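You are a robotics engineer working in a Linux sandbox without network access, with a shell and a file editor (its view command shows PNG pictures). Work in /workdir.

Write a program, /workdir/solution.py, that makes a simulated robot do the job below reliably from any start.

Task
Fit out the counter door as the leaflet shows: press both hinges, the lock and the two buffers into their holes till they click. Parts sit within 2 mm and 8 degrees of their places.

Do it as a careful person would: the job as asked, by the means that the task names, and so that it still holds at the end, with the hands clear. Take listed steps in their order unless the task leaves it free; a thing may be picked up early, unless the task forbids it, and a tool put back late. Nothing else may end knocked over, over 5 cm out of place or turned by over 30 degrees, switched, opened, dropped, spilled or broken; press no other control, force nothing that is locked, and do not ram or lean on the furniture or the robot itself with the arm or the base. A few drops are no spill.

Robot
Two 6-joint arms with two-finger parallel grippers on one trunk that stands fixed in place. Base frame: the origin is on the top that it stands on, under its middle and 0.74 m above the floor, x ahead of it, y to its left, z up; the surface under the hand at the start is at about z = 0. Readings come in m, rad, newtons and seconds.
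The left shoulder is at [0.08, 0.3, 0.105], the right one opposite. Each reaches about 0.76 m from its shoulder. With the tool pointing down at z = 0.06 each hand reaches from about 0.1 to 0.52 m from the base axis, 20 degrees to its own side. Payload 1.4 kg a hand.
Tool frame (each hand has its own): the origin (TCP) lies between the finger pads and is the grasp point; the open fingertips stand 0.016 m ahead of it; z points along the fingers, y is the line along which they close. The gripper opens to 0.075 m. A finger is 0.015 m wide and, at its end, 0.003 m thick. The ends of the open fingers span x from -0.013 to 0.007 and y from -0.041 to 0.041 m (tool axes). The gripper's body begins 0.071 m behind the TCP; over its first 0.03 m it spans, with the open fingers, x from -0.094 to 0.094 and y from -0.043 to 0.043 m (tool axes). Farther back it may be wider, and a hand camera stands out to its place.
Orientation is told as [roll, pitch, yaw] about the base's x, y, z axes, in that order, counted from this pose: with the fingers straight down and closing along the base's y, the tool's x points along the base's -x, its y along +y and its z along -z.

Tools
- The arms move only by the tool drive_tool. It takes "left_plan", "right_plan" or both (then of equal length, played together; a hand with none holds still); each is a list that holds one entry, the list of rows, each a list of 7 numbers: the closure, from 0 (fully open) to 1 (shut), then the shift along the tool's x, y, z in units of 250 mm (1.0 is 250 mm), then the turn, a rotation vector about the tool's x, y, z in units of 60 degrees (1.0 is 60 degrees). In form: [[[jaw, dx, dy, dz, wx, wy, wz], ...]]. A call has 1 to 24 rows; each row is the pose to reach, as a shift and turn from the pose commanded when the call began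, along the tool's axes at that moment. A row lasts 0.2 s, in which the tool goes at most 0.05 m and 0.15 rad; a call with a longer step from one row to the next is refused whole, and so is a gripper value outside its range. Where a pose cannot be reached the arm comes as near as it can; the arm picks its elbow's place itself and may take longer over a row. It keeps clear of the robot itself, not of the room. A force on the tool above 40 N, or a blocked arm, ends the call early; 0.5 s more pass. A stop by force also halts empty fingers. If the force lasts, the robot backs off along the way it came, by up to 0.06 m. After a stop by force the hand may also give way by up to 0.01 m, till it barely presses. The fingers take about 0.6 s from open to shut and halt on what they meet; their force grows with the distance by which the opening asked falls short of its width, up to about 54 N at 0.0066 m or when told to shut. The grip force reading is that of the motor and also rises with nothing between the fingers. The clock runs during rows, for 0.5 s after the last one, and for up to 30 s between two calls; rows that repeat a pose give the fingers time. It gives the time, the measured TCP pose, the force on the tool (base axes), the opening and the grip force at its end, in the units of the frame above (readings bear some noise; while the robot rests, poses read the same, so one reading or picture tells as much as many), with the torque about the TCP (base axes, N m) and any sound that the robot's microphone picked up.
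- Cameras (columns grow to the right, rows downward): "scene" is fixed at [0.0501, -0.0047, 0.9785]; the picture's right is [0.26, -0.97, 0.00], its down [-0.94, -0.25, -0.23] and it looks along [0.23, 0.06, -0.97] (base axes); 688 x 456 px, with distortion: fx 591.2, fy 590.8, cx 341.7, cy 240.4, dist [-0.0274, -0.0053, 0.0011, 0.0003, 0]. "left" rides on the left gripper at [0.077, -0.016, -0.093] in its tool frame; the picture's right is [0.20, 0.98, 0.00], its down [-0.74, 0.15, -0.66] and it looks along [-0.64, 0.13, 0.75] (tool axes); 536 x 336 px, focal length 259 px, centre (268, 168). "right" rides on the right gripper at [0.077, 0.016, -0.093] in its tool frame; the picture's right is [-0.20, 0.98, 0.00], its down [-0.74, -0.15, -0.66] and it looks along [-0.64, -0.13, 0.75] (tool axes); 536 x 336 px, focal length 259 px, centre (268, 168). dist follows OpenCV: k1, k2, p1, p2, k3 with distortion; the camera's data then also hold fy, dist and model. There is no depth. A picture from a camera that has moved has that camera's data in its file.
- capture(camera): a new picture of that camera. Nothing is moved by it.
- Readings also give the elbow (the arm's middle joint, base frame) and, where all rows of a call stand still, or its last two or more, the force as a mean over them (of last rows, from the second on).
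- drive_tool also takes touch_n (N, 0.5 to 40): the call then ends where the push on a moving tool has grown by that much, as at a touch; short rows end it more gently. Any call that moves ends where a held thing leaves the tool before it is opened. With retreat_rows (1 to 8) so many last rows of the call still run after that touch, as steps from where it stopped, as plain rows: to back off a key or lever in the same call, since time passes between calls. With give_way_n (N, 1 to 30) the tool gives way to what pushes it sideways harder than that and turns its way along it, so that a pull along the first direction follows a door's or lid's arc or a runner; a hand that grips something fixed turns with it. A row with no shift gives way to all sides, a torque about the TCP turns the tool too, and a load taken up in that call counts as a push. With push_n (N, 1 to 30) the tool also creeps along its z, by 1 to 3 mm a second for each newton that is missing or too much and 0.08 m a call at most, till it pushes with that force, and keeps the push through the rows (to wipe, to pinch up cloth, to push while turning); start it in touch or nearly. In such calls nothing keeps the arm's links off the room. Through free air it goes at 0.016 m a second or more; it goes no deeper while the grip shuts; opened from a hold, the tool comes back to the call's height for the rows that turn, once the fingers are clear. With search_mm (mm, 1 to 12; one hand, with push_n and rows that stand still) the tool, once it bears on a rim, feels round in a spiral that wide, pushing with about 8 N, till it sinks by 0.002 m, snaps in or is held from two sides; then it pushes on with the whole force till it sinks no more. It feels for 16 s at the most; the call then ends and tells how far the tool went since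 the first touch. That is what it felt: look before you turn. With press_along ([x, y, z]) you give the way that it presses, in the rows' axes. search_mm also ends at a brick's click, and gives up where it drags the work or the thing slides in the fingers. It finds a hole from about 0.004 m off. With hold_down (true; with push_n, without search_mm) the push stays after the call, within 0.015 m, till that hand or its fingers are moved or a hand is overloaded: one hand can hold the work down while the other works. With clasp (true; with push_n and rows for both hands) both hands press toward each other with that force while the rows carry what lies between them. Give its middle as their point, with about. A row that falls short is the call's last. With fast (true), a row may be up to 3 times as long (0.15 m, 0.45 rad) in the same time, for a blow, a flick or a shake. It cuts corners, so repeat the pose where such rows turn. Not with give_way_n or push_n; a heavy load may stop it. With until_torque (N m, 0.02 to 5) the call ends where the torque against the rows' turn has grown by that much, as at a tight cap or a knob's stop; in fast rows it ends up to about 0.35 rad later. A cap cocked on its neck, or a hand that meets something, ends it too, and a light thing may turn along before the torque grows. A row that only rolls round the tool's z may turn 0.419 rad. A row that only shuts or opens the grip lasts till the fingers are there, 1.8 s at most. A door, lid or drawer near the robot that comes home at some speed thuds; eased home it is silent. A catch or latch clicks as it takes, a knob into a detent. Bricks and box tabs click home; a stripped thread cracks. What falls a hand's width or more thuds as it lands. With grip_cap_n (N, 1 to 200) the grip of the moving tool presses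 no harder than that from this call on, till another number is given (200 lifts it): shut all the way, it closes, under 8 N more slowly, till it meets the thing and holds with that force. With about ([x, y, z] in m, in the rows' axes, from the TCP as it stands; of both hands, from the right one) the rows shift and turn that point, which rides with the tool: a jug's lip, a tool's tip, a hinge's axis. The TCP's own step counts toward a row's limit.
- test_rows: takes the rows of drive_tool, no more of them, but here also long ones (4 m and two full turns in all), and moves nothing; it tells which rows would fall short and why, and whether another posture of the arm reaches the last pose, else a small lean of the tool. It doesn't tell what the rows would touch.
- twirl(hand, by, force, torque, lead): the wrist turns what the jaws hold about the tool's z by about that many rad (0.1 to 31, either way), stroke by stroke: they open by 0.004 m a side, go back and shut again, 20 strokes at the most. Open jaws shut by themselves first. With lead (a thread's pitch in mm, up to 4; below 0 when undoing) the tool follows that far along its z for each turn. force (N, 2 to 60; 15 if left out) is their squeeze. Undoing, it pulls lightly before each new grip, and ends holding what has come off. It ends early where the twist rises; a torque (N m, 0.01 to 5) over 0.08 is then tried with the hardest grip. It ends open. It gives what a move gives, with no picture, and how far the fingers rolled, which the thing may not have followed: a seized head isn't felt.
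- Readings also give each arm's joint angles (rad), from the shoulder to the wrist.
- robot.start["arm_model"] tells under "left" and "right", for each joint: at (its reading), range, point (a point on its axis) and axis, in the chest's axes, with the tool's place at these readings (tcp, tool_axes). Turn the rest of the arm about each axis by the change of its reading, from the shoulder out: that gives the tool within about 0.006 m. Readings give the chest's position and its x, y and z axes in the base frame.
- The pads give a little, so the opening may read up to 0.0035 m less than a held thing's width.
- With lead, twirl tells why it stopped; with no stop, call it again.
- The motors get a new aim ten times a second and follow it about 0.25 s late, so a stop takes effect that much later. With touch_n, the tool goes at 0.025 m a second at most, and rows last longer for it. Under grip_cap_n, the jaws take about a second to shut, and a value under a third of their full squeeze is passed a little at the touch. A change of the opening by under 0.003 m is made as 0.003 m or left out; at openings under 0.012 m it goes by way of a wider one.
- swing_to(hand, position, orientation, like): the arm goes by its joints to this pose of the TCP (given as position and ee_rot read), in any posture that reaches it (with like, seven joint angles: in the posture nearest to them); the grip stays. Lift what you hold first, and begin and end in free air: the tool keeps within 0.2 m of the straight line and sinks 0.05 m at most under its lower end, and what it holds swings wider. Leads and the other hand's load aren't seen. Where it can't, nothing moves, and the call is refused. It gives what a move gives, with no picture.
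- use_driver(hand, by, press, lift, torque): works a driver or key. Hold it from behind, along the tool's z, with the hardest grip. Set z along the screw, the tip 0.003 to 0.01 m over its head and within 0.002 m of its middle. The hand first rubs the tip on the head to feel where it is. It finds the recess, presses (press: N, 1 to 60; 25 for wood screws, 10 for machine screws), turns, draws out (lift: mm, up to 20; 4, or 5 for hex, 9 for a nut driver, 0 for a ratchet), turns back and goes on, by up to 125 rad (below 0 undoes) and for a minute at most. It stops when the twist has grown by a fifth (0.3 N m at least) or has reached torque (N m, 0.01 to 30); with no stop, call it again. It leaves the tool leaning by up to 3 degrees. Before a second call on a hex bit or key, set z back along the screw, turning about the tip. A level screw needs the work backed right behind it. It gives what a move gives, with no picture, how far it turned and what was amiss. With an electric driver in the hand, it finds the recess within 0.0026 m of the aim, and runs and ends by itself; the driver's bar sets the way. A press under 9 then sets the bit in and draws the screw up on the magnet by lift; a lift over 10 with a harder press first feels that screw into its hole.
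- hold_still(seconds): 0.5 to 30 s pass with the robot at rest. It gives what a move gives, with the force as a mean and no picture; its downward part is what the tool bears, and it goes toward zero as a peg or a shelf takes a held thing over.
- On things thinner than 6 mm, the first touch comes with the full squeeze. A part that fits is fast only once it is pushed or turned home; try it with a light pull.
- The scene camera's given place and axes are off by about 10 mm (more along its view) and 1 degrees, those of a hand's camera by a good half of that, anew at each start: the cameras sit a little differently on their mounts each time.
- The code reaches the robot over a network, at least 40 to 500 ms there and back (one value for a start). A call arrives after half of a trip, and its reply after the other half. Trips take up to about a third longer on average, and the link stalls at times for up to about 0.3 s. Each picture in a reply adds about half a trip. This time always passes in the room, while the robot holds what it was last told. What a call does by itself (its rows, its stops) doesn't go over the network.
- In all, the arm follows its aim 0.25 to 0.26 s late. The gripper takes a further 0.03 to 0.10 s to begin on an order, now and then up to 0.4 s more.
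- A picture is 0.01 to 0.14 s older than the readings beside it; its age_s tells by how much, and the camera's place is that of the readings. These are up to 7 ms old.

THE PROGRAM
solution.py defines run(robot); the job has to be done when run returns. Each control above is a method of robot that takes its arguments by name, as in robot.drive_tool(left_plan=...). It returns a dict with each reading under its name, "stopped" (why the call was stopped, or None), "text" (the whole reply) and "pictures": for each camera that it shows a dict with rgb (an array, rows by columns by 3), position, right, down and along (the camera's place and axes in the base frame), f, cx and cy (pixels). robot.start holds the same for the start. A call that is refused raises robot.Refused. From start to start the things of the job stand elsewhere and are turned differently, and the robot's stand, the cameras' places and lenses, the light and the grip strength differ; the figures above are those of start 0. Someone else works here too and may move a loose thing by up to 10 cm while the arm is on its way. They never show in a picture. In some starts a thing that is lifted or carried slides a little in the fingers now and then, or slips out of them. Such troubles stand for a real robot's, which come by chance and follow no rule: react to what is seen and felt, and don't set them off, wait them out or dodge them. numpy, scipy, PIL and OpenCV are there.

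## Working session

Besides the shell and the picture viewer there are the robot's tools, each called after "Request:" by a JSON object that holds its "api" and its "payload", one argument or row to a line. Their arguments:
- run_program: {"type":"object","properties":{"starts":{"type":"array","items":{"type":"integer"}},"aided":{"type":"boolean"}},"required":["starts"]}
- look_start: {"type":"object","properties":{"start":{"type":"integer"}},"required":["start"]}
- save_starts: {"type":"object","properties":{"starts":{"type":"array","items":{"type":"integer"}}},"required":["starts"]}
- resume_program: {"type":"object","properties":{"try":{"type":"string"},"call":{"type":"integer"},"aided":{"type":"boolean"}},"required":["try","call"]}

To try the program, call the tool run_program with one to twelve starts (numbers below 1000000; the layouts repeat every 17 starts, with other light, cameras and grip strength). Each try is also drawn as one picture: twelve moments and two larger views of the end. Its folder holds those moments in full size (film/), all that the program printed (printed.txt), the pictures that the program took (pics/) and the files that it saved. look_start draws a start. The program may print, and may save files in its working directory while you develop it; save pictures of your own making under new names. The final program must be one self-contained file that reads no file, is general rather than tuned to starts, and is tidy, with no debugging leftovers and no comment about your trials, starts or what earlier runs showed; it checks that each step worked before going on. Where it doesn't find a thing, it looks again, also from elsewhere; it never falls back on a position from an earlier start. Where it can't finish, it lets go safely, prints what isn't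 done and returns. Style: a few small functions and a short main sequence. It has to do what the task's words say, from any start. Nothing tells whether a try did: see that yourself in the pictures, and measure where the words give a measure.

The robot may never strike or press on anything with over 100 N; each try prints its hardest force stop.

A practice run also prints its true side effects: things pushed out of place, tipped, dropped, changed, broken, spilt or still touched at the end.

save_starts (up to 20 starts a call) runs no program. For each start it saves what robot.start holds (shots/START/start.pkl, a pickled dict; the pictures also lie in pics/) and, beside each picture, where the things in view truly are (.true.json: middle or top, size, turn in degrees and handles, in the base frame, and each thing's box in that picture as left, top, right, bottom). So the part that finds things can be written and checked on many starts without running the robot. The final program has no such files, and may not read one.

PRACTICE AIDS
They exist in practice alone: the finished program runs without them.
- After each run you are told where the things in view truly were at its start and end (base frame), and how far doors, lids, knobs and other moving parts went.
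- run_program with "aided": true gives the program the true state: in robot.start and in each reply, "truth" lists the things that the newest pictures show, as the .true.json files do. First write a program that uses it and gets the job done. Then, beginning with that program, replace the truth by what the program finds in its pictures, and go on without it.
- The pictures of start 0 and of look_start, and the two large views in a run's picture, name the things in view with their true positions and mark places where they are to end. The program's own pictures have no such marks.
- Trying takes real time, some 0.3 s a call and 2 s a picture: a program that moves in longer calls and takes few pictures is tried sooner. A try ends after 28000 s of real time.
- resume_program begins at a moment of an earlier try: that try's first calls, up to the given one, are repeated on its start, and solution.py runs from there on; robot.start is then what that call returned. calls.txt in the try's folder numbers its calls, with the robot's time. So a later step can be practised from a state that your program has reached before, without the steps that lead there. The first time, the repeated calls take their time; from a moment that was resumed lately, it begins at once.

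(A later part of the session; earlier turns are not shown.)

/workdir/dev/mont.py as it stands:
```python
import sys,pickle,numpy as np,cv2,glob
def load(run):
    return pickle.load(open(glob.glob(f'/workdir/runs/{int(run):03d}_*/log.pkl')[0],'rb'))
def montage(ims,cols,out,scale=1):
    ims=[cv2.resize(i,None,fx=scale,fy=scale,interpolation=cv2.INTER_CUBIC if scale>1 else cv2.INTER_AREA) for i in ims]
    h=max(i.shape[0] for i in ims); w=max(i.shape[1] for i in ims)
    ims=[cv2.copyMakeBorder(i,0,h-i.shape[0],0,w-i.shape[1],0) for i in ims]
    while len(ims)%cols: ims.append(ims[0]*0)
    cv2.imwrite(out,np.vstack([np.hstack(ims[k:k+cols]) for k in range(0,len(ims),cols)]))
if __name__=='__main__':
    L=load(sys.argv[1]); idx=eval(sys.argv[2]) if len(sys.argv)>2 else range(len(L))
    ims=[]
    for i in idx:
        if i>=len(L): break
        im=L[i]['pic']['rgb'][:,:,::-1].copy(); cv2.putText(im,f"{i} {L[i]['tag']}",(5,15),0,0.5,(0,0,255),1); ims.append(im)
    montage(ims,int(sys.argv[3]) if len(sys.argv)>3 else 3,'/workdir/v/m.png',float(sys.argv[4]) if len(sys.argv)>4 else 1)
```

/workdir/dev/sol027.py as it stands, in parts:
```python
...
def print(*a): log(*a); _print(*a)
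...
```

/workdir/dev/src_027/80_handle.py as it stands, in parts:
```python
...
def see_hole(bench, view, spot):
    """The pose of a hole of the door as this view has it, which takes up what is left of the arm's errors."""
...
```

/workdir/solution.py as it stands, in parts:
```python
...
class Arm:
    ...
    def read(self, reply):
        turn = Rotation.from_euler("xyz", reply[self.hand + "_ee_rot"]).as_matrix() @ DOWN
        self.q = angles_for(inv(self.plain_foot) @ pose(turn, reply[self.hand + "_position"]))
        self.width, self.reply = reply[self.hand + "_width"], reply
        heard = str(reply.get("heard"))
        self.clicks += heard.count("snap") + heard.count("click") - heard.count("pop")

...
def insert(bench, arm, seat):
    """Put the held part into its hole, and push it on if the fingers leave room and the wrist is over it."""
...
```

```bash
cd /workdir; sed -n 1490,1722p solution.py
```

```text
    if not inspect(bench, part, last):
        search(bench, part, [], last)
    bench.headroom = 0.0


# ---------------------------------------------------------------- taking, placing and pressing

SIGHT = pose(about(Y, -40 * DEG))
SPIRAL = [0.8 * MM * np.sqrt(k) * about(Z, 2.4 * k) @ X for k in range(16)]


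def go_above(bench, arm, tool, height):
    """Travel to over a tool pose, as near to this height as the arm allows."""
    q = arm.solve(raised(tool, np.linspace(height, 0, 12)))
    arm.tried.append(np.nan_to_num(q[-1]))
    if not (slack(q) > -0.08).any():
        raise Trouble("a pose was out of reach")
    bench.park(bench.other(arm))
    bench.travel(arm, np.clip(q[np.argmax(slack(q) > -0.08)], LOW + 0.02, HIGH - 0.02))


def rise(arm, height):
    arm.slide(raised(arm.tool(), height), step=0.005)


def descend(arm, tool):
    """Come down to a pose, ready to stop at a touch; the joints' friction may pass for one."""
    for _ in range(2):
        stopped = arm.slide(tool, step=0.005, touch_n=8)
        if not stopped or (arm.tool() - tool)[2, 3] < 6 * MM:
            return
    raise Trouble(stopped)


def clearance(part, tool):
    """How far a tool has to rise for its fingertips to clear the part's top."""
    return carry(part.pose, part.shape.corners)[:, 2].max() - carry(tool, FINGERS[1].skin)[:, 2].min()


def push(bench, arm):
    """Press straight down, ever harder, until the part clicks home or the hand slides."""
    start = arm.tool()
    for force in (8, 15, 22, 28, 32):
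        if bench.clicked or norm((arm.tool() - start)[:2, 3]) > 6 * MM or arm.bear_down(force):
            break
    arm.sync()


def see_part(bench, part, view):
    """Fit a part that should lie about where it was found."""
    blockers = bench.blockers(part)
    if agreement([view], part.shape, part.pose, blockers)[1] > 25:
        shifts = lattice(span(5 * MM, MM), span(5 * MM, MM), [0]) @ view.camera[:3, :3].T
        T, score, _ = best_fit([view], part.shape, [part.pose], shifts, spread_of([0.2, 0.2, 1.5], [1, 1, 0.2]), blockers)
        if score < 0.28:
            raise Trouble(f"the {part.name} is not where it was")
        part.pose = T


def see_in_hand(bench, arm, view):
    """Fit the held part as it was gripped, unless it clearly has sunk or shifted between the pads; gives the score."""
    part, tool, blockers, play = arm.load, arm.tool(), bench.blockers(arm.load), arm.load.kind.play
    if not arm.holds:
        raise Trouble(f"the {part.name} slipped out")
    sight, gripped = tool @ SIGHT, tool @ part.grasp
    same, sunk = np.outer(span(1.5 * MM, 0.5 * MM), sight[:3, 0]), np.outer(np.arange(2.5 * MM, play, 0.5 * MM), -Z)
    fits = [best_fit([view], part.shape, [gripped], shifts, spread_of(0.2, [1, 0.5, 0.15]), blockers, frame=sight)
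            for shifts in (same, sunk)]
    turned = tool @ pose(about(Y, span(45 * DEG, 3 * DEG))) @ part.grasp
    slides = lattice(span(play, MM), [0], span(play, MM)) @ tool[:3, :3].T
    fits.append(best_fit([view], part.shape, turned, slides, spread_of([0.5, 2, 0.5], [2, 0.5, 2]), blockers, frame=tool))
    best = np.argmax([max(fit.score, 0.22) - doubt for fit, doubt in zip(fits, (0, 0.08, 0.22))])
    part.pose = fits[best].pose
    part.in_hand = inv(tool) @ part.pose
    if best:
        part.grasp = part.in_hand
    return fits[best].score


def see_hole(bench, view, spot):
    """The pose of a hole of the door as this view has it, which takes up what is left of the arm's errors."""
    blockers, hole = [solid for part in bench.parts for solid in part.solids(MM)], bench.door.pose @ spot
    tight, loose = (refine([view], DOOR, bench.door.pose, spread_of([tilt, tilt, 2], [4, 4, sag]), blockers,
                           pose(at=hole[:3, 3]), (10, 7, 5, 3, 2, 1.5)) for tilt, sag in ((0.2, 0.7), (1.5, 5)))
    T, score, count = loose if loose.score > tight.score + 0.15 else tight
    if score < 0.35 and count > 30 and unit(view.eye - hole[:3, 3])[2] > 0.45:
        raise Lost("the door is not where it was")
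    return T @ spot


def pick(bench, plan):
    """Take a part and lift it clear; gives the arm that holds it."""
    part, (arm, hold, opening) = plan.part, plan.first_grip()
    arm.set_jaws(opening)
    go_above(bench, arm, part.pose @ hold, clearance(part, part.pose @ hold) + 12 * MM)
    see_part(bench, part, bench.snap(arm))
    tool = part.pose @ hold
    descend(arm, tool)
    arm.settle(tool, 1.1 * MM)
    if norm((arm.tool() - tool)[:3, 3] * [1, 1, 0.65]) > 4 * MM:
        raise Trouble(f"the fingers did not get round the {part.name}")
    arm.set_jaws(0)
    if not arm.holds:
        raise Trouble(f"the fingers missed the {part.name}")
    part.grasp = part.in_hand = inv(arm.tool()) @ part.pose
    part.grasp[1, 3], arm.load = inv(hold)[1, 3], part
    arm.sync()
    rise(arm, 0.032)
    see_in_hand(bench, arm, bench.snap(arm))
    return arm


def let_go(arm):
    """Open the fingers and lift them clear of the part."""
    part, arm.load = arm.load, None
    arm.set_jaws(arm.width + 0.01)
    rise(arm, np.clip(clearance(part, arm.tool()), 0, 0.06) + 0.02)


def set_down(bench, arm):
    """Lower the held part on to what is under it, and let go."""
    part = arm.load
    if arm.holds:
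        corners = carry(arm.tool() @ part.in_hand, part.shape.corners)
        arm.slide(raised(arm.tool(), min((bench.ground(corners) - corners[:, 2]).max() - MM, 0)), step=0.005, touch_n=5)
    part.pose = arm.tool() @ part.in_hand
    let_go(arm)


def lay(bench, arm, rest):
    """Put the held part down where it can be gripped better."""
    go_above(bench, arm, rest @ inv(arm.load.in_hand), 0.02)
    see_in_hand(bench, arm, bench.snap(arm))
    set_down(bench, arm)


def look_at_fit(bench, arm, spot):
    """The pose of the hole under the held part, from a picture that shows both."""
    view = bench.snap(arm)
    if see_in_hand(bench, arm, view) < 0.22:
        raise Trouble(f"the {arm.load.name} does not show clearly in the fingers")
    hole = see_hole(bench, view, spot)
    return hole


def gauge(arm, hole):
    """Touch down beside the hole, which tells how far off the held part is; gives the height of that touch."""
    part = arm.load
    tool = hole @ inv(part.in_hand)
    tool = pose(at=10 * MM * unit(tool[:3, 0] * [1, 1, 0]) + part.kind.depth * Z) @ tool
    arm.settle(raised(tool, 7 * MM), 2 * MM)
    for drop in (1, 5, 9, 13):
        if arm.sink(raised(tool, -drop * MM)) > 4 * MM:
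            break
    error = (arm.tool() @ part.in_hand - hole)[2, 3] - part.kind.depth
    if abs(error) > 9 * MM:
        raise Trouble(f"the {part.name} did not touch down where it should")
    sight = unit((arm.tool() @ arm.mount - hole)[:3, 3])
    shift = -error * np.r_[sight[:2] * sight[2] / (sight[2] ** 2 + 0.1), 1]
    part.grasp = part.in_hand = inv(arm.tool()) @ pose(at=shift) @ arm.tool() @ part.in_hand
    return (arm.tool() @ part.grasp)[2, 3]


def hop(arm, target, rim):
    """Let the held part down on a place, and coax it on if it dips; gives how far it has sunk below the rim."""
    part = arm.load
    tool = target @ inv(part.in_hand)
    tool = raised(tool, rim - (tool @ part.grasp)[2, 3])
    arm.settle(raised(tool, 2.5 * MM), 0.7 * MM)
    arm.sink(raised(tool, -7 * MM))
    for sway, enough in ((0, part.kind.depth), (4 * DEG, part.kind.started)):
        here = arm.tool() @ part.grasp
        if 0.7 * MM < rim - here[2, 3] < enough:
            twists = arm.nearby(spun(here, sway * np.sin(np.arange(1, 21) * np.pi / 10)) @ inv(part.grasp))
            arm.bear_down(8, twists - twists[-1])
    return rim - (arm.tool() @ part.grasp)[2, 3]


def feel_in(bench, arm, spot):
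    """Hop round the hole with the held part until it sinks in; gives how far it has."""
    part, gauged = arm.load, None
    for aside in SPIRAL:
        hole = look_at_fit(bench, arm, spot)
        if part.grasp is not gauged:
            rim, gauged = gauge(arm, hole), part.grasp
            rise(arm, 5 * MM)
            hole = look_at_fit(bench, arm, spot)
        against_drift = arm.tool()[:3, :3] @ unit(WRIST_IN_TOOL) * [MM, MM, 0]
        sunk = hop(arm, pose(at=aside + against_drift) @ hole, rim)
        arm.sync()
        if sunk > part.kind.started or bench.clicked:
            return sunk
        rise(arm, sunk + 5 * MM)
    raise Trouble(f"the {part.name} did not find its hole")


def insert(bench, arm, seat):
    """Put the held part into its hole, and push it on if the fingers leave room and the wrist is over it."""
    part, spot = arm.load, inv(bench.door.pose) @ seat
    go_above(bench, arm, seat @ inv(part.in_hand), part.kind.depth + 0.018)
    proud = part.kind.depth - feel_in(bench, arm, spot)
    if carry(inv(part.in_hand), FINGERS[1].skin)[:, 2].min() > 0 and arm.tool()[2, :3] @ unit(WRIST_IN_TOOL) > 0.82:
        push(bench, arm)
        proud = (arm.tool() @ part.grasp - seat)[2, 3]
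    part.pose, part.spot = raised(seat, proud), spot
    let_go(arm)


def press(bench, part):
    """Press a part that stands in its hole with the fingertips."""
    proud = max((part.pose - bench.door.pose)[2, 3], 2 * MM)
    part.pose = raised(bench.door.pose @ part.spot, proud)
    arm, hold, opening = fingertips_on(bench, part)
    arm.set_jaws(opening)
    go_above(bench, arm, part.pose @ hold, max(clearance(part, part.pose @ hold), 0) + 0.016)
    view = bench.snap(arm)
    see_part(bench, part, view)
    tool = raised(see_hole(bench, view, part.spot), proud) @ hold
    descend(arm, raised(tool, 4 * MM))
    arm.settle(raised(tool, 4 * MM), 1.2 * MM)
    for drop in (4, 9):
        if arm.sink(raised(tool, -drop * MM)) > 2.5 * MM:
            break
    push(bench, arm)
    part.presses += 1
    rise(arm, clearance(part, arm.tool()) + 0.025)


# ---------------------------------------------------------------- the job

def spot_of(bench, part):
    """The spot of the door in whose hole the part stands, pressed home or not; else None."""
    for spot in part.kind.spots:
```

```bash
cd /workdir; cp solution.py dev/final028.py; grep -n -A8 "def look_at_fit" src/80_handle.py; python - <<'E'
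import re
p='/workdir/src/80_handle.py'
s=open(p).read()
s2,n=re.subn(r"    hole = see_hole\(bench, view, spot\)\n(?:.*#dev\n)*    return hole\n","    return see_hole(bench, view, spot)\n",s)
print(n); open(p,'w').write(s2)
E
dev/build.sh; python dev/unused.py; diff dev/final028.py solution.py; grep -n "open(\|pickle\|truth\|imwrite" solution.py; grep -n "^\s*#\|  # " solution.py
```

```text
138:def look_at_fit(bench, arm, spot):
139-    """The pose of the hole under the held part, from a picture that shows both."""
140-    view = bench.snap(arm)
141-    if see_in_hand(bench, arm, view) < 0.22:
142-        raise Trouble(f"the {arm.load.name} does not show clearly in the fingers")
143-    hole = see_hole(bench, view, spot)
144-    log("  fit", untwist(inv(hole) @ arm.load.pose) / spread_of(1, 1))  #dev
145-    return hole
146-
1
1832 solution.py
never loaded ['_']
long route 37
undefined set()
long lines []
1631,1632c1631
<     hole = see_hole(bench, view, spot)
<     return hole
---
>     return see_hole(bench, view, spot)
24:# ---------------------------------------------------------------- poses and solids
122:# ---------------------------------------------------------------- shapes (drawn in mm)
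238:# A part's origin is the point that comes to lie in the middle of its hole's mouth; z is up.
259:# ---------------------------------------------------------------- fitting shapes to pictures
438:# ---------------------------------------------------------------- one arm
697:# ---------------------------------------------------------------- the bench: what stands where, and how to get about
905:# ---------------------------------------------------------------- the survey: slabs, leaflet and the arms' own errors
960:# ---------------------------------------------------------------- finding things by their colours
1126:# ---------------------------------------------------------------- choosing grips and resting places
1343:# ---------------------------------------------------------------- finding the parts
1495:# ---------------------------------------------------------------- taking, placing and pressing
1717:# ---------------------------------------------------------------- the job
```

Request:
{"api": "run_program", "payload": {
  "starts": [92,93,113,131,98,117,101,109,110,130,115,118]
}}

```text
start 92: the program ran to its end; ended at 1137 s after 409 calls; force stops 0; side effects: none; picture: runs/029_start92/film.png
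truly, at the start (base frame, m): counter door blank middle [0.252, -0.05, 0.009], turned 89.0 degrees; concealed hinge middle [0.358, 0.219, 0.046], turned -11.0 degrees; concealed hinge middle [0.36, -0.305, 0.046], turned -180.0 degrees; brass cupboard lock middle [0.272, -0.282, 0.016], turned 0.0 degrees; door buffer middle [0.233, 0.338, 0.008], turned 1.0 degrees; door buffer middle [0.27, -0.34, 0.019], turned -90.0 degrees; lock parts board middle [0.32, -0.305, 0.009], turned -90.0 degrees; hinge parts board middle [0.319, 0.226, 0.009], turned -101.0 degrees; counter door leaflet middle [0.57, -0.048, 0.133], turned -93.0 degrees
truly, at the end (base frame, m): counter door blank middle [0.252, -0.05, 0.009], turned 89.0 degrees; concealed hinge middle [0.175, 0.046, 0.046], turned 89.0 degrees; door buffer middle [0.337, 0.086, 0.019], turned 48.0 degrees

start 93: the program ran to its end; ended at 1772 s after 620 calls; force stops 0; side effects: none; picture: runs/029_start93/film.png
truly, at the start (base frame, m): counter door blank middle [0.276, -0.047, 0.009], turned 136.0 degrees; concealed hinge middle [0.367, 0.232, 0.046], turned 4.0 degrees; concealed hinge middle [0.36, -0.305, 0.046], turned -180.0 degrees; brass cupboard lock middle [0.272, -0.282, 0.016], turned 0.0 degrees; door buffer middle [0.242, 0.34, 0.008], turned 139.0 degrees; door buffer middle [0.221, -0.36, 0.008], turned -108.0 degrees; lock parts board middle [0.32, -0.305, 0.009], turned -90.0 degrees; hinge parts board middle [0.327, 0.229, 0.009], turned -86.0 degrees; counter door leaflet middle [0.575, -0.087, 0.133], turned -90.0 degrees
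truly, at the end (base frame, m): counter door blank middle [0.277, -0.046, 0.009], turned 135.0 degrees; concealed hinge middle [0.154, -0.036, 0.046], turned 135.0 degrees; concealed hinge middle [0.289, -0.169, 0.046], turned 135.0 degrees; brass cupboard lock middle [0.33, 0.008, 0.016], turned 135.0 degrees; door buffer middle [0.433, -0.085, 0.019], turned -160.0 degrees; door buffer middle [0.236, 0.109, 0.019], turned 41.0 degrees; lock parts board middle [0.32, -0.305, 0.009], turned -90.0 degrees
Trying again: stopped in row 17 (left hand): the held thing left the tool; the commanded pose is now the measured one
Trying again: the hinge is not where it was
Trying again: stopped in row 3 (left hand): the force on the tool changed by as much as was asked; the commanded pose now lies on the row's line, as far along as the tool got

start 113: the program ran to its end; ended at 1222 s after 468 calls; force stops 0; side effects: none; picture: runs/029_start113/film.png
truly, at the start (base frame, m): counter door blank middle [0.253, 0.047, 0.009], turned -86.0 degrees; concealed hinge middle [0.216, 0.286, 0.04], turned -128.0 degrees; concealed hinge middle [0.361, -0.204, 0.046], turned -180.0 degrees; brass cupboard lock middle [0.273, -0.181, 0.016], turned 0.0 degrees; door buffer middle [0.213, 0.365, 0.008], turned 68.0 degrees; door buffer middle [0.408, -0.28, 0.008], turned 125.0 degrees; hinge parts board middle [0.326, 0.314, 0.009], turned -94.0 degrees; lock parts board middle [0.321, -0.204, 0.009], turned -90.0 degrees; counter door leaflet middle [0.574, 0.045, 0.133], turned -88.0 degrees
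truly, at the end (base frame, m): counter door blank middle [0.253, 0.046, 0.009], turned -86.0 degrees; concealed hinge middle [0.326, 0.146, 0.046], turned -86.0 degrees; concealed hinge middle [0.338, -0.043, 0.046], turned -86.0 degrees; brass cupboard lock middle [0.177, 0.042, 0.016], turned -86.0 degrees; door buffer middle [0.163, 0.179, 0.019], turned 76.0 degrees; door buffer middle [0.18, -0.096, 0.019], turned -11.0 degrees; hinge parts board middle [0.326, 0.314, 0.009], turned -94.0 degrees

start 131: the program ran to its end; ended at 1837 s after 606 calls; force stops 0; side effects: none; picture: runs/029_start131/film.png
truly, at the start (base frame, m): counter door blank middle [0.265, 0.105, 0.009], turned 146.0 degrees; concealed hinge middle [0.637, 0.271, 0.01], turned -168.0 degrees; concealed hinge middle [0.218, -0.192, 0.018], turned -163.0 degrees; brass cupboard lock middle [0.138, -0.076, 0.016], turned -51.0 degrees; door buffer middle [0.562, 0.34, 0.01], turned -19.0 degrees; door buffer middle [0.058, -0.078, 0.01], turned 49.0 degrees; hinge parts board middle [0.52, 0.279, 0.009], turned -135.0 degrees; counter door leaflet middle [0.521, -0.09, 0.133], turned -134.0 degrees; lock parts board middle [0.151, -0.128, 0.009], turned -141.0 degrees
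truly, at the end (base frame, m): counter door blank middle [0.265, 0.106, 0.009], turned 146.0 degrees; concealed hinge middle [0.299, -0.013, 0.046], turned 146.0 degrees; concealed hinge middle [0.142, 0.094, 0.046], turned 146.0 degrees; brass cupboard lock middle [0.307, 0.169, 0.016], turned 146.0 degrees; door buffer middle [0.196, 0.251, 0.019], turned -154.0 degrees; door buffer middle [0.425, 0.097, 0.019], turned -55.0 degrees

start 98: the program ran to its end; ended at 1287 s after 494 calls; force stops 0; side effects: none; picture: runs/029_start98/film.png
truly, at the start (base frame, m): counter door blank middle [0.253, 0.053, 0.009], turned -169.0 degrees; concealed hinge middle [0.36, 0.315, 0.046], turned 0.0 degrees; concealed hinge middle [0.367, -0.243, 0.046], turned 170.0 degrees; brass cupboard lock middle [0.284, -0.206, 0.016], turned -10.0 degrees; door buffer middle [0.217, 0.359, 0.008], turned 105.0 degrees; door buffer middle [0.272, -0.262, 0.019], turned -100.0 degrees; hinge parts board middle [0.32, 0.315, 0.009], turned -90.0 degrees; lock parts board middle [0.328, -0.236, 0.009], turned -100.0 degrees; counter door leaflet middle [0.569, 0.035, 0.133], turned -90.0 degrees
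truly, at the end (base frame, m): counter door blank middle [0.252, 0.053, 0.009], turned -169.0 degrees; concealed hinge middle [0.361, -0.006, 0.046], turned -169.0 degrees; concealed hinge middle [0.174, -0.042, 0.046], turned -169.0 degrees; brass cupboard lock middle [0.238, 0.128, 0.016], turned -169.0 degrees; door buffer middle [0.373, 0.159, 0.019], turned -172.0 degrees; door buffer middle [0.101, 0.107, 0.019], turned -31.0 degrees; hinge parts board middle [0.321, 0.313, 0.009], turned -89.0 degrees
Taking a new grip: the buffer did not touch down where it should

start 117: the program ran to its end; ended at 1629 s after 595 calls; force stops 0; side effects: none; picture: runs/029_start117/film.png
truly, at the start (base frame, m): counter door blank middle [0.265, -0.098, 0.009], turned 15.0 degrees; concealed hinge middle [0.379, 0.19, 0.046], turned 30.0 degrees; concealed hinge middle [0.41, -0.375, 0.018], turned -127.0 degrees; brass cupboard lock middle [0.219, -0.336, 0.015], turned 151.0 degrees; door buffer middle [0.214, 0.17, 0.008], turned 34.0 degrees; door buffer middle [0.295, -0.436, 0.008], turned -141.0 degrees; lock parts board middle [0.319, -0.364, 0.009], turned -92.0 degrees; hinge parts board middle [0.345, 0.17, 0.009], turned -60.0 degrees; counter door leaflet middle [0.585, -0.095, 0.133], turned -90.0 degrees
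truly, at the end (base frame, m): counter door blank middle [0.265, -0.098, 0.009], turned 15.0 degrees; concealed hinge middle [0.336, 0.002, 0.046], turned 15.0 degrees; concealed hinge middle [0.153, -0.047, 0.046], turned 15.0 degrees; brass cupboard lock middle [0.284, -0.172, 0.016], turned 15.0 degrees; door buffer middle [0.153, -0.213, 0.019], turned -84.0 degrees; door buffer middle [0.419, -0.142, 0.019], turned 27.0 degrees; lock parts board middle [0.319, -0.364, 0.009], turned -92.0 degrees
Taking a new grip: the buffer did not touch down where it should

start 101: the program ran to its end; ended at 1664 s after 525 calls; force stops 0; side effects: none; picture: runs/029_start101/film.png
truly, at the start (base frame, m): counter door blank middle [0.25, -0.028, 0.009], turned -175.0 degrees; concealed hinge middle [0.351, 0.243, 0.046], turned -7.0 degrees; concealed hinge middle [0.36, -0.255, 0.046], turned -180.0 degrees; brass cupboard lock middle [0.272, -0.232, 0.016], turned 0.0 degrees; door buffer middle [0.267, 0.363, 0.008], turned -157.0 degrees; door buffer middle [0.361, -0.327, 0.008], turned -126.0 degrees; lock parts board middle [0.32, -0.255, 0.009], turned -90.0 degrees; hinge parts board middle [0.311, 0.247, 0.009], turned -97.0 degrees; counter door leaflet middle [0.577, -0.031, 0.133], turned -91.0 degrees
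truly, at the end (base frame, m): counter door blank middle [0.25, -0.028, 0.009], turned -175.0 degrees; concealed hinge middle [0.161, -0.114, 0.046], turned -175.0 degrees; concealed hinge middle [0.351, -0.099, 0.046], turned -175.0 degrees; brass cupboard lock middle [0.244, 0.048, 0.016], turned -175.0 degrees; door buffer middle [0.381, 0.064, 0.019], turned 119.0 degrees; door buffer middle [0.106, 0.042, 0.019], turned 42.0 degrees; hinge parts board middle [0.311, 0.247, 0.009], turned -97.0 degrees; lock parts board middle [0.318, -0.255, 0.009], turned -90.0 degrees
Trying again: the buffer slipped out

start 109: the program ran to its end; ended at 1205 s after 427 calls; force stops 0; side effects: none; picture: runs/029_start109/film.png
truly, at the start (base frame, m): counter door blank middle [0.252, -0.05, 0.009], turned 89.0 degrees; concealed hinge middle [0.358, 0.219, 0.046], turned -11.0 degrees; concealed hinge middle [0.36, -0.305, 0.046], turned -180.0 degrees; brass cupboard lock middle [0.272, -0.282, 0.016], turned 0.0 degrees; door buffer middle [0.233, 0.338, 0.008], turned 1.0 degrees; door buffer middle [0.27, -0.34, 0.019], turned -90.0 degrees; lock parts board middle [0.32, -0.305, 0.009], turned -90.0 degrees; hinge parts board middle [0.319, 0.226, 0.009], turned -101.0 degrees; counter door leaflet middle [0.57, -0.048, 0.133], turned -93.0 degrees
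truly, at the end (base frame, m): counter door blank middle [0.252, -0.05, 0.009], turned 89.0 degrees; concealed hinge middle [0.175, 0.046, 0.046], turned 89.0 degrees; concealed hinge middle [0.172, -0.144, 0.046], turned 89.0 degrees; brass cupboard lock middle [0.328, -0.052, 0.016], turned 89.0 degrees; door buffer middle [0.337, 0.086, 0.019], turned 103.0 degrees; door buffer middle [0.332, -0.19, 0.019], turned 141.0 degrees

start 110: the program ran to its end; ended at 1516 s after 593 calls; force stops 0; side effects: none; picture: runs/029_start110/film.png
truly, at the start (base frame, m): counter door blank middle [0.276, -0.047, 0.009], turned 136.0 degrees; concealed hinge middle [0.367, 0.232, 0.046], turned 4.0 degrees; concealed hinge middle [0.36, -0.305, 0.046], turned -180.0 degrees; brass cupboard lock middle [0.272, -0.282, 0.016], turned 0.0 degrees; door buffer middle [0.242, 0.34, 0.008], turned 139.0 degrees; lock parts board middle [0.32, -0.305, 0.009], turned -90.0 degrees; hinge parts board middle [0.327, 0.229, 0.009], turned -86.0 degrees; counter door leaflet middle [0.575, -0.087, 0.133], turned -90.0 degrees
truly, at the end (base frame, m): counter door blank middle [0.276, -0.047, 0.009], turned 136.0 degrees; concealed hinge middle [0.153, -0.036, 0.046], turned 136.0 degrees; concealed hinge middle [0.289, -0.17, 0.046], turned 136.0 degrees; brass cupboard lock middle [0.33, 0.008, 0.016], turned 135.0 degrees; door buffer middle [0.235, 0.108, 0.019], turned 75.0 degrees; door buffer middle [0.432, -0.085, 0.019], turned -11.0 degrees; lock parts board middle [0.32, -0.304, 0.009], turned -91.0 degrees
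Trying again: stopped in row 8 (left hand): the held thing left the tool; the commanded pose is now the measured one
Trying again: stopped in row 6 (right hand): the held thing left the tool; the commanded pose is now the measured one
Taking a new grip: a pose was out of reach

start 130: the program ran to its end; ended at 1496 s after 507 calls; force stops 0; side effects: none; picture: runs/029_start130/film.png
truly, at the start (base frame, m): counter door blank middle [0.253, 0.047, 0.009], turned -86.0 degrees; concealed hinge middle [0.216, 0.286, 0.04], turned -128.0 degrees; concealed hinge middle [0.361, -0.204, 0.046], turned -180.0 degrees; brass cupboard lock middle [0.273, -0.181, 0.016], turned 0.0 degrees; door buffer middle [0.213, 0.365, 0.008], turned 68.0 degrees; door buffer middle [0.408, -0.28, 0.008], turned 125.0 degrees; hinge parts board middle [0.326, 0.314, 0.009], turned -94.0 degrees; lock parts board middle [0.321, -0.204, 0.009], turned -90.0 degrees; counter door leaflet middle [0.574, 0.045, 0.133], turned -88.0 degrees; routing template middle [0.43, -0.71, 0.169], turned 90.0 degrees; painted trim middle [0.28, -0.71, 0.169], turned 90.0 degrees
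truly, at the end (base frame, m): counter door blank middle [0.253, 0.047, 0.009], turned -86.0 degrees; concealed hinge middle [0.326, 0.147, 0.046], turned -86.0 degrees; concealed hinge middle [0.338, -0.042, 0.046], turned -86.0 degrees; brass cupboard lock middle [0.177, 0.042, 0.016], turned -86.0 degrees; door buffer middle [0.163, 0.18, 0.019], turned -102.0 degrees; door buffer middle [0.181, -0.096, 0.019], turned -83.0 degrees; hinge parts board middle [0.326, 0.313, 0.009], turned -93.0 degrees; painted trim middle [0.28, -0.71, 0.169], turned 90.0 degrees
Trying again: the lock is not where it was
Trying again: stopped in row 24 (left hand): the held thing left the tool; the commanded pose is now the measured one

start 115: the program ran to its end; ended at 1416 s after 547 calls; force stops 0; side effects: none; picture: runs/029_start115/film.png
truly, at the start (base frame, m): counter door blank middle [0.253, 0.053, 0.009], turned -169.0 degrees; concealed hinge middle [0.36, 0.315, 0.046], turned 0.0 degrees; concealed hinge middle [0.367, -0.243, 0.046], turned 170.0 degrees; brass cupboard lock middle [0.284, -0.206, 0.016], turned -10.0 degrees; door buffer middle [0.217, 0.359, 0.008], turned 105.0 degrees; door buffer middle [0.272, -0.262, 0.019], turned -100.0 degrees; hinge parts board middle [0.32, 0.315, 0.009], turned -90.0 degrees; lock parts board middle [0.328, -0.236, 0.009], turned -100.0 degrees; counter door leaflet middle [0.569, 0.035, 0.133], turned -90.0 degrees
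truly, at the end (base frame, m): counter door blank middle [0.252, 0.053, 0.009], turned -169.0 degrees; concealed hinge middle [0.361, -0.006, 0.046], turned -169.0 degrees; concealed hinge middle [0.174, -0.042, 0.046], turned -169.0 degrees; brass cupboard lock middle [0.238, 0.128, 0.016], turned -169.0 degrees; door buffer middle [0.372, 0.16, 0.019], turned 56.0 degrees; door buffer middle [0.101, 0.107, 0.019], turned -28.0 degrees; hinge parts board middle [0.32, 0.315, 0.009], turned -90.0 degrees
Trying again: a pose was out of reach
Trying again: a pose was out of reach

start 118: the program ran to its end; ended at 1720 s after 578 calls; force stops 0; side effects: none; picture: runs/029_start118/film.png
truly, at the start (base frame, m): counter door blank middle [0.25, -0.028, 0.009], turned -175.0 degrees; concealed hinge middle [0.351, 0.243, 0.046], turned -7.0 degrees; concealed hinge middle [0.36, -0.255, 0.046], turned -180.0 degrees; brass cupboard lock middle [0.272, -0.232, 0.016], turned 0.0 degrees; door buffer middle [0.267, 0.363, 0.008], turned -157.0 degrees; door buffer middle [0.361, -0.327, 0.008], turned -126.0 degrees; lock parts board middle [0.32, -0.255, 0.009], turned -90.0 degrees; hinge parts board middle [0.311, 0.247, 0.009], turned -97.0 degrees; counter door leaflet middle [0.577, -0.031, 0.133], turned -91.0 degrees
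truly, at the end (base frame, m): counter door blank middle [0.249, -0.029, 0.009], turned -175.0 degrees; concealed hinge middle [0.351, -0.099, 0.046], turned -175.0 degrees; concealed hinge middle [0.161, -0.115, 0.046], turned -175.0 degrees; brass cupboard lock middle [0.243, 0.047, 0.016], turned -175.0 degrees; door buffer middle [0.105, 0.042, 0.019], turned 63.0 degrees; door buffer middle [0.381, 0.064, 0.019], turned 94.0 degrees; hinge parts board middle [0.312, 0.247, 0.009], turned -97.0 degrees; lock parts board middle [0.32, -0.255, 0.009], turned -90.0 degrees
Trying again: stopped in row 6 (right hand): the held thing left the tool; the commanded pose is now the measured one
```

```bash
cd /workdir; cmp solution.py runs/029_start92/solution.py && echo "solution.py is the file that ran"; for d in runs/029_*; do echo "$d: $(cat $d/printed.txt | cut -c1-90 | tr '\n' '|')"; done
python - <<'E'
import sys,cv2,glob
import numpy as np
sys.path.insert(0,'dev')
from mont import montage
R={92:((.252,-.05,89),[(.175,.046,89)],[],[(.337,.086)]),
93:((.277,-.046,135),[(.154,-.036,135),(.289,-.169,135)],[(.33,.008,135)],[(.433,-.085),(.236,.109)]),
113:((.253,.046,-86),[(.326,.146,-86),(.338,-.043,-86)],[(.177,.042,-86)],[(.163,.179),(.18,-.096)]),
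131:((.265,.106,146),[(.299,-.013,146),(.142,.094,146)],[(.307,.169,146)],[(.196,.251),(.425,.097)]),
98:((.252,.053,-169),[(.361,-.006,-169),(.174,-.042,-169)],[(.238,.128,-169)],[(.373,.159),(.101,.107)]),
117:((.265,-.098,15),[(.336,.002,15),(.153,-.047,15)],[(.284,-.172,15)],[(.153,-.213),(.419,-.142)]),
101:((.25,-.028,-175),[(.161,-.114,-175),(.351,-.099,-175)],[(.244,.048,-175)],[(.381,.064),(.106,.042)]),
109:((.252,-.05,89),[(.175,.046,89),(.172,-.144,89)],[(.328,-.052,89)],[(.337,.086),(.332,-.19)]),
110:((.276,-.047,136),[(.153,-.036,136),(.289,-.17,136)],[(.33,.008,135)],[(.235,.108),(.432,-.085)]),
130:((.253,.047,-86),[(.326,.147,-86),(.338,-.042,-86)],[(.177,.042,-86)],[(.163,.18),(.181,-.096)]),
115:((.252,.053,-169),[(.361,-.006,-169),(.174,-.042,-169)],[(.238,.128,-169)],[(.372,.16),(.101,.107)]),
118:((.249,-.029,-175),[(.351,-.099,-175),(.161,-.115,-175)],[(.243,.047,-175)],[(.105,.042),(.381,.064)])}
for s,(d,h,l,b) in R.items():
    out=[]
    for da in np.linspace(-.5,.5,21):
        a=np.radians(d[2]+da); M=np.array([[np.cos(a),np.sin(a)],[-np.sin(a),np.cos(a)]])
        loc=lambda p:M@(np.array(p[:2])-d[:2])*1000
        out.append(max(np.linalg.norm([abs(loc(p)[0])-x,loc(p)[1]-y]) for ps,x,y in((h,95,78),(l,0,-76.3),(b,138,-82)) for p in ps))
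    print(s,'max mm %.1f'%min(out),'max deg',max(abs(p[2]-d[2]) for p in h+l))
fs=sorted(glob.glob('runs/029_start92/pics/*.png'))
print([f.split('/')[-1][:-4] for f in fs])
sel=[f for f in fs if int(f.split('/')[-1][:3])>200]
sel=sel[-36:]
ims=[]
for f in sel:
    im=cv2.resize(cv2.imread(f),(320,200)); cv2.putText(im,f.split('/')[-1],(5,15),0,0.5,(0,0,255),1); ims.append(im)
montage(ims,6,'v/m.png')
E
```

```text
solution.py is the file that ran
runs/029_start101: Trying again: the buffer slipped out|
runs/029_start109: 
runs/029_start110: Trying again: stopped in row 8 (left hand): the held thing left the tool; the commanded po|Trying again: stopped in row 6 (right hand): the held thing left the tool; the commanded p|Taking a new grip: a pose was out of reach|
runs/029_start113: 
runs/029_start115: Trying again: a pose was out of reach|Trying again: a pose was out of reach|
runs/029_start117: Taking a new grip: the buffer did not touch down where it should|
runs/029_start118: Trying again: stopped in row 6 (right hand): the held thing left the tool; the commanded p|
runs/029_start130: Trying again: the lock is not where it was|Trying again: stopped in row 24 (left hand): the held thing left the tool; the commanded p|
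runs/029_start131: 
runs/029_start92: 
runs/029_start93: Trying again: stopped in row 17 (left hand): the held thing left the tool; the commanded p|Trying again: the hinge is not where it was|Trying again: stopped in row 3 (left hand): the force on the tool changed by as much as wa|
runs/029_start98: Taking a new grip: the buffer did not touch down where it should|
92 max mm 0.8 max deg 0
93 max mm 1.2 max deg 0
113 max mm 1.3 max deg 0
131 max mm 1.2 max deg 0
98 max mm 1.1 max deg 0
117 max mm 0.7 max deg 0
101 max mm 0.9 max deg 0
109 max mm 0.8 max deg 0
110 max mm 0.8 max deg 1
130 max mm 1.3 max deg 0
115 max mm 1.0 max deg 0
118 max mm 1.1 max deg 0
['000_left', '000_right', '000_scene', '011_scene', '015_left', '019_left', '024_left', '032_right', '035_right', '041_right', '045_right', '050_right', '056_right', '061_right', '065_right', '070_right', '077_left', '080_left', '084_left', '087_left', '091_left', '094_left', '098_left', '101_left', '106_left', '110_left', '116_right', '119_right', '123_right', '128_right', '132_right', '135_right', '140_right', '146_left', '149_left', '154_left', '161_right', '164_right', '168_right', '174_left', '177_left', '182_left', '187_right', '191_right', '195_right', '201_right', '208_right', '212_right', '218_right', '236_right', '239_right', '242_right', '248_left', '255_left', '258_left', '265_left', '281_left', '286_left', '290_left', '296_right', '303_right', '306_right', '312_right', '325_right', '329_right', '333_right', '338_right', '343_right', '347_right', '353_right', '371_right', '374_right', '377_right', '384_left', '389_left', '393_left', '402_right', '405_right', '410_right', '417_left', '422_left', '425_left', '431_left', '441_left', '451_left', '454_left', '457_left']
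```

View /workdir/runs/029_start92/film.png

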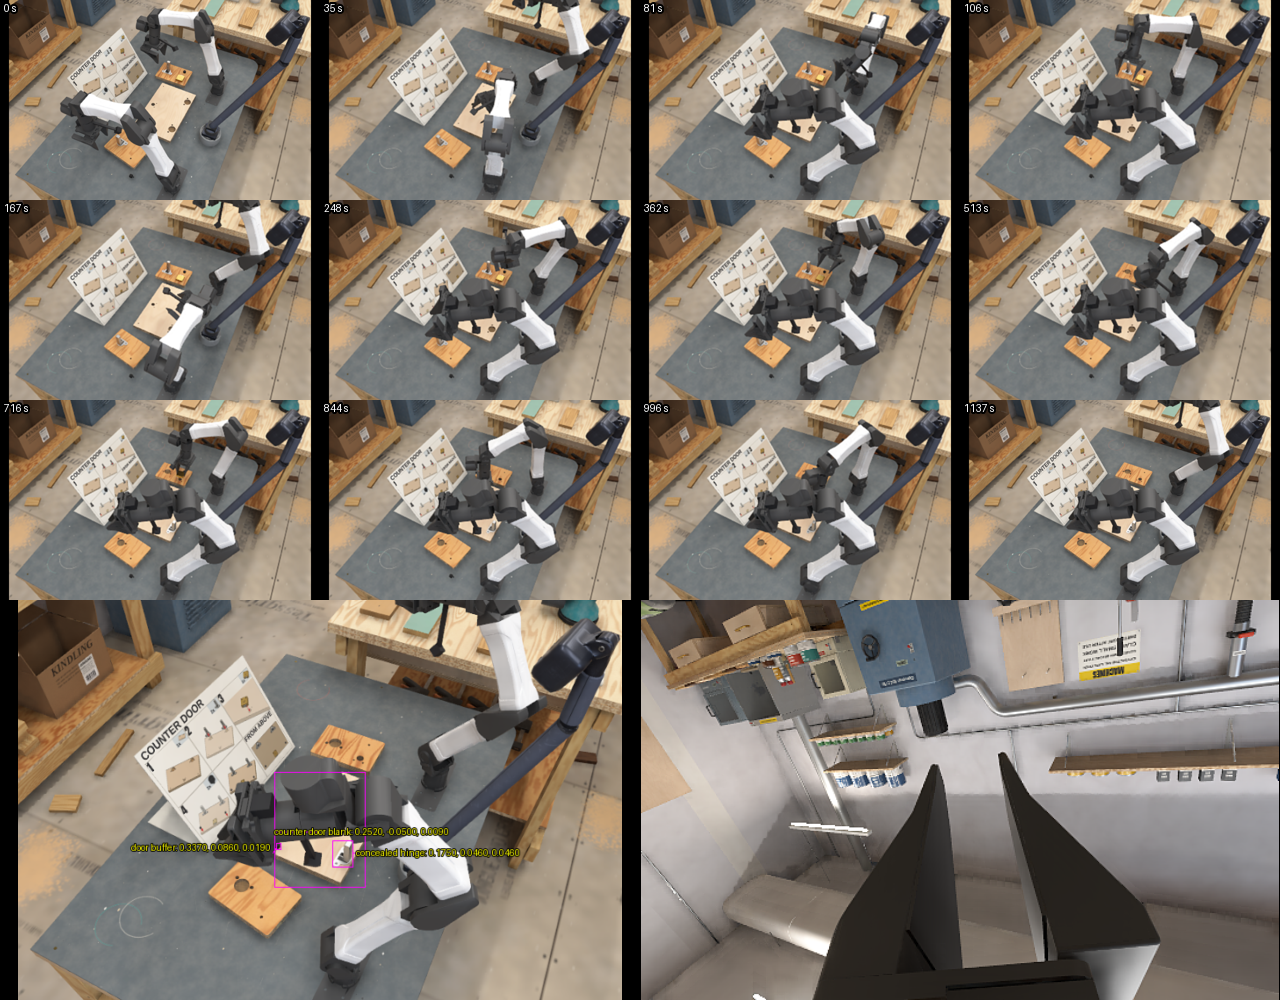

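```bash
cd /workdir; python - <<'E'
import sys,cv2
sys.path.insert(0,'dev')
from mont import montage
ims=[]
for n in '236_right 239_right 242_right 325_right 329_right 333_right 371_right 374_right 377_right 451_left 454_left 457_left'.split():
    im=cv2.imread(f'runs/029_start92/pics/{n}.png'); cv2.putText(im,n,(5,15),0,0.5,(0,0,255),1); ims.append(im)
montage(ims,3,'v/m.png')
E
```

```text
(no output)
```

View /workdir/v/m.png

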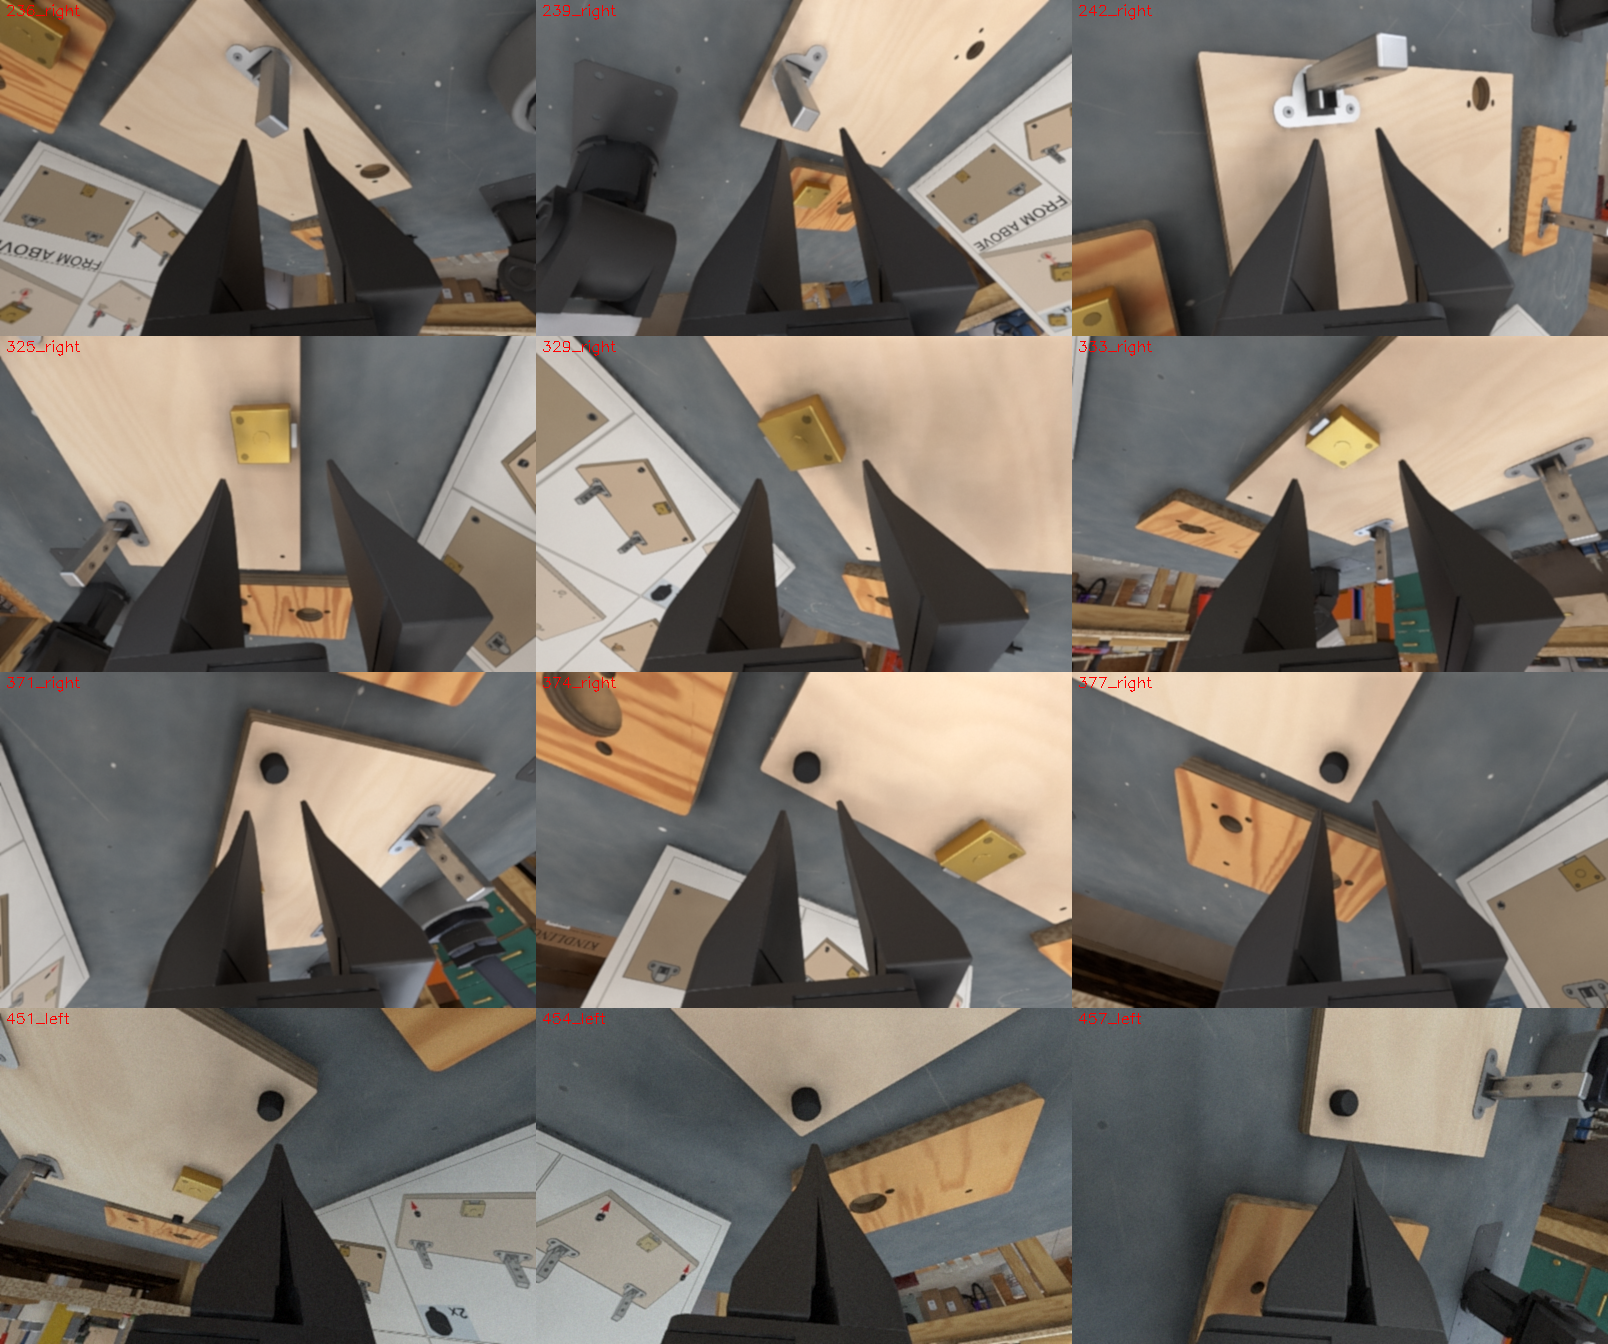

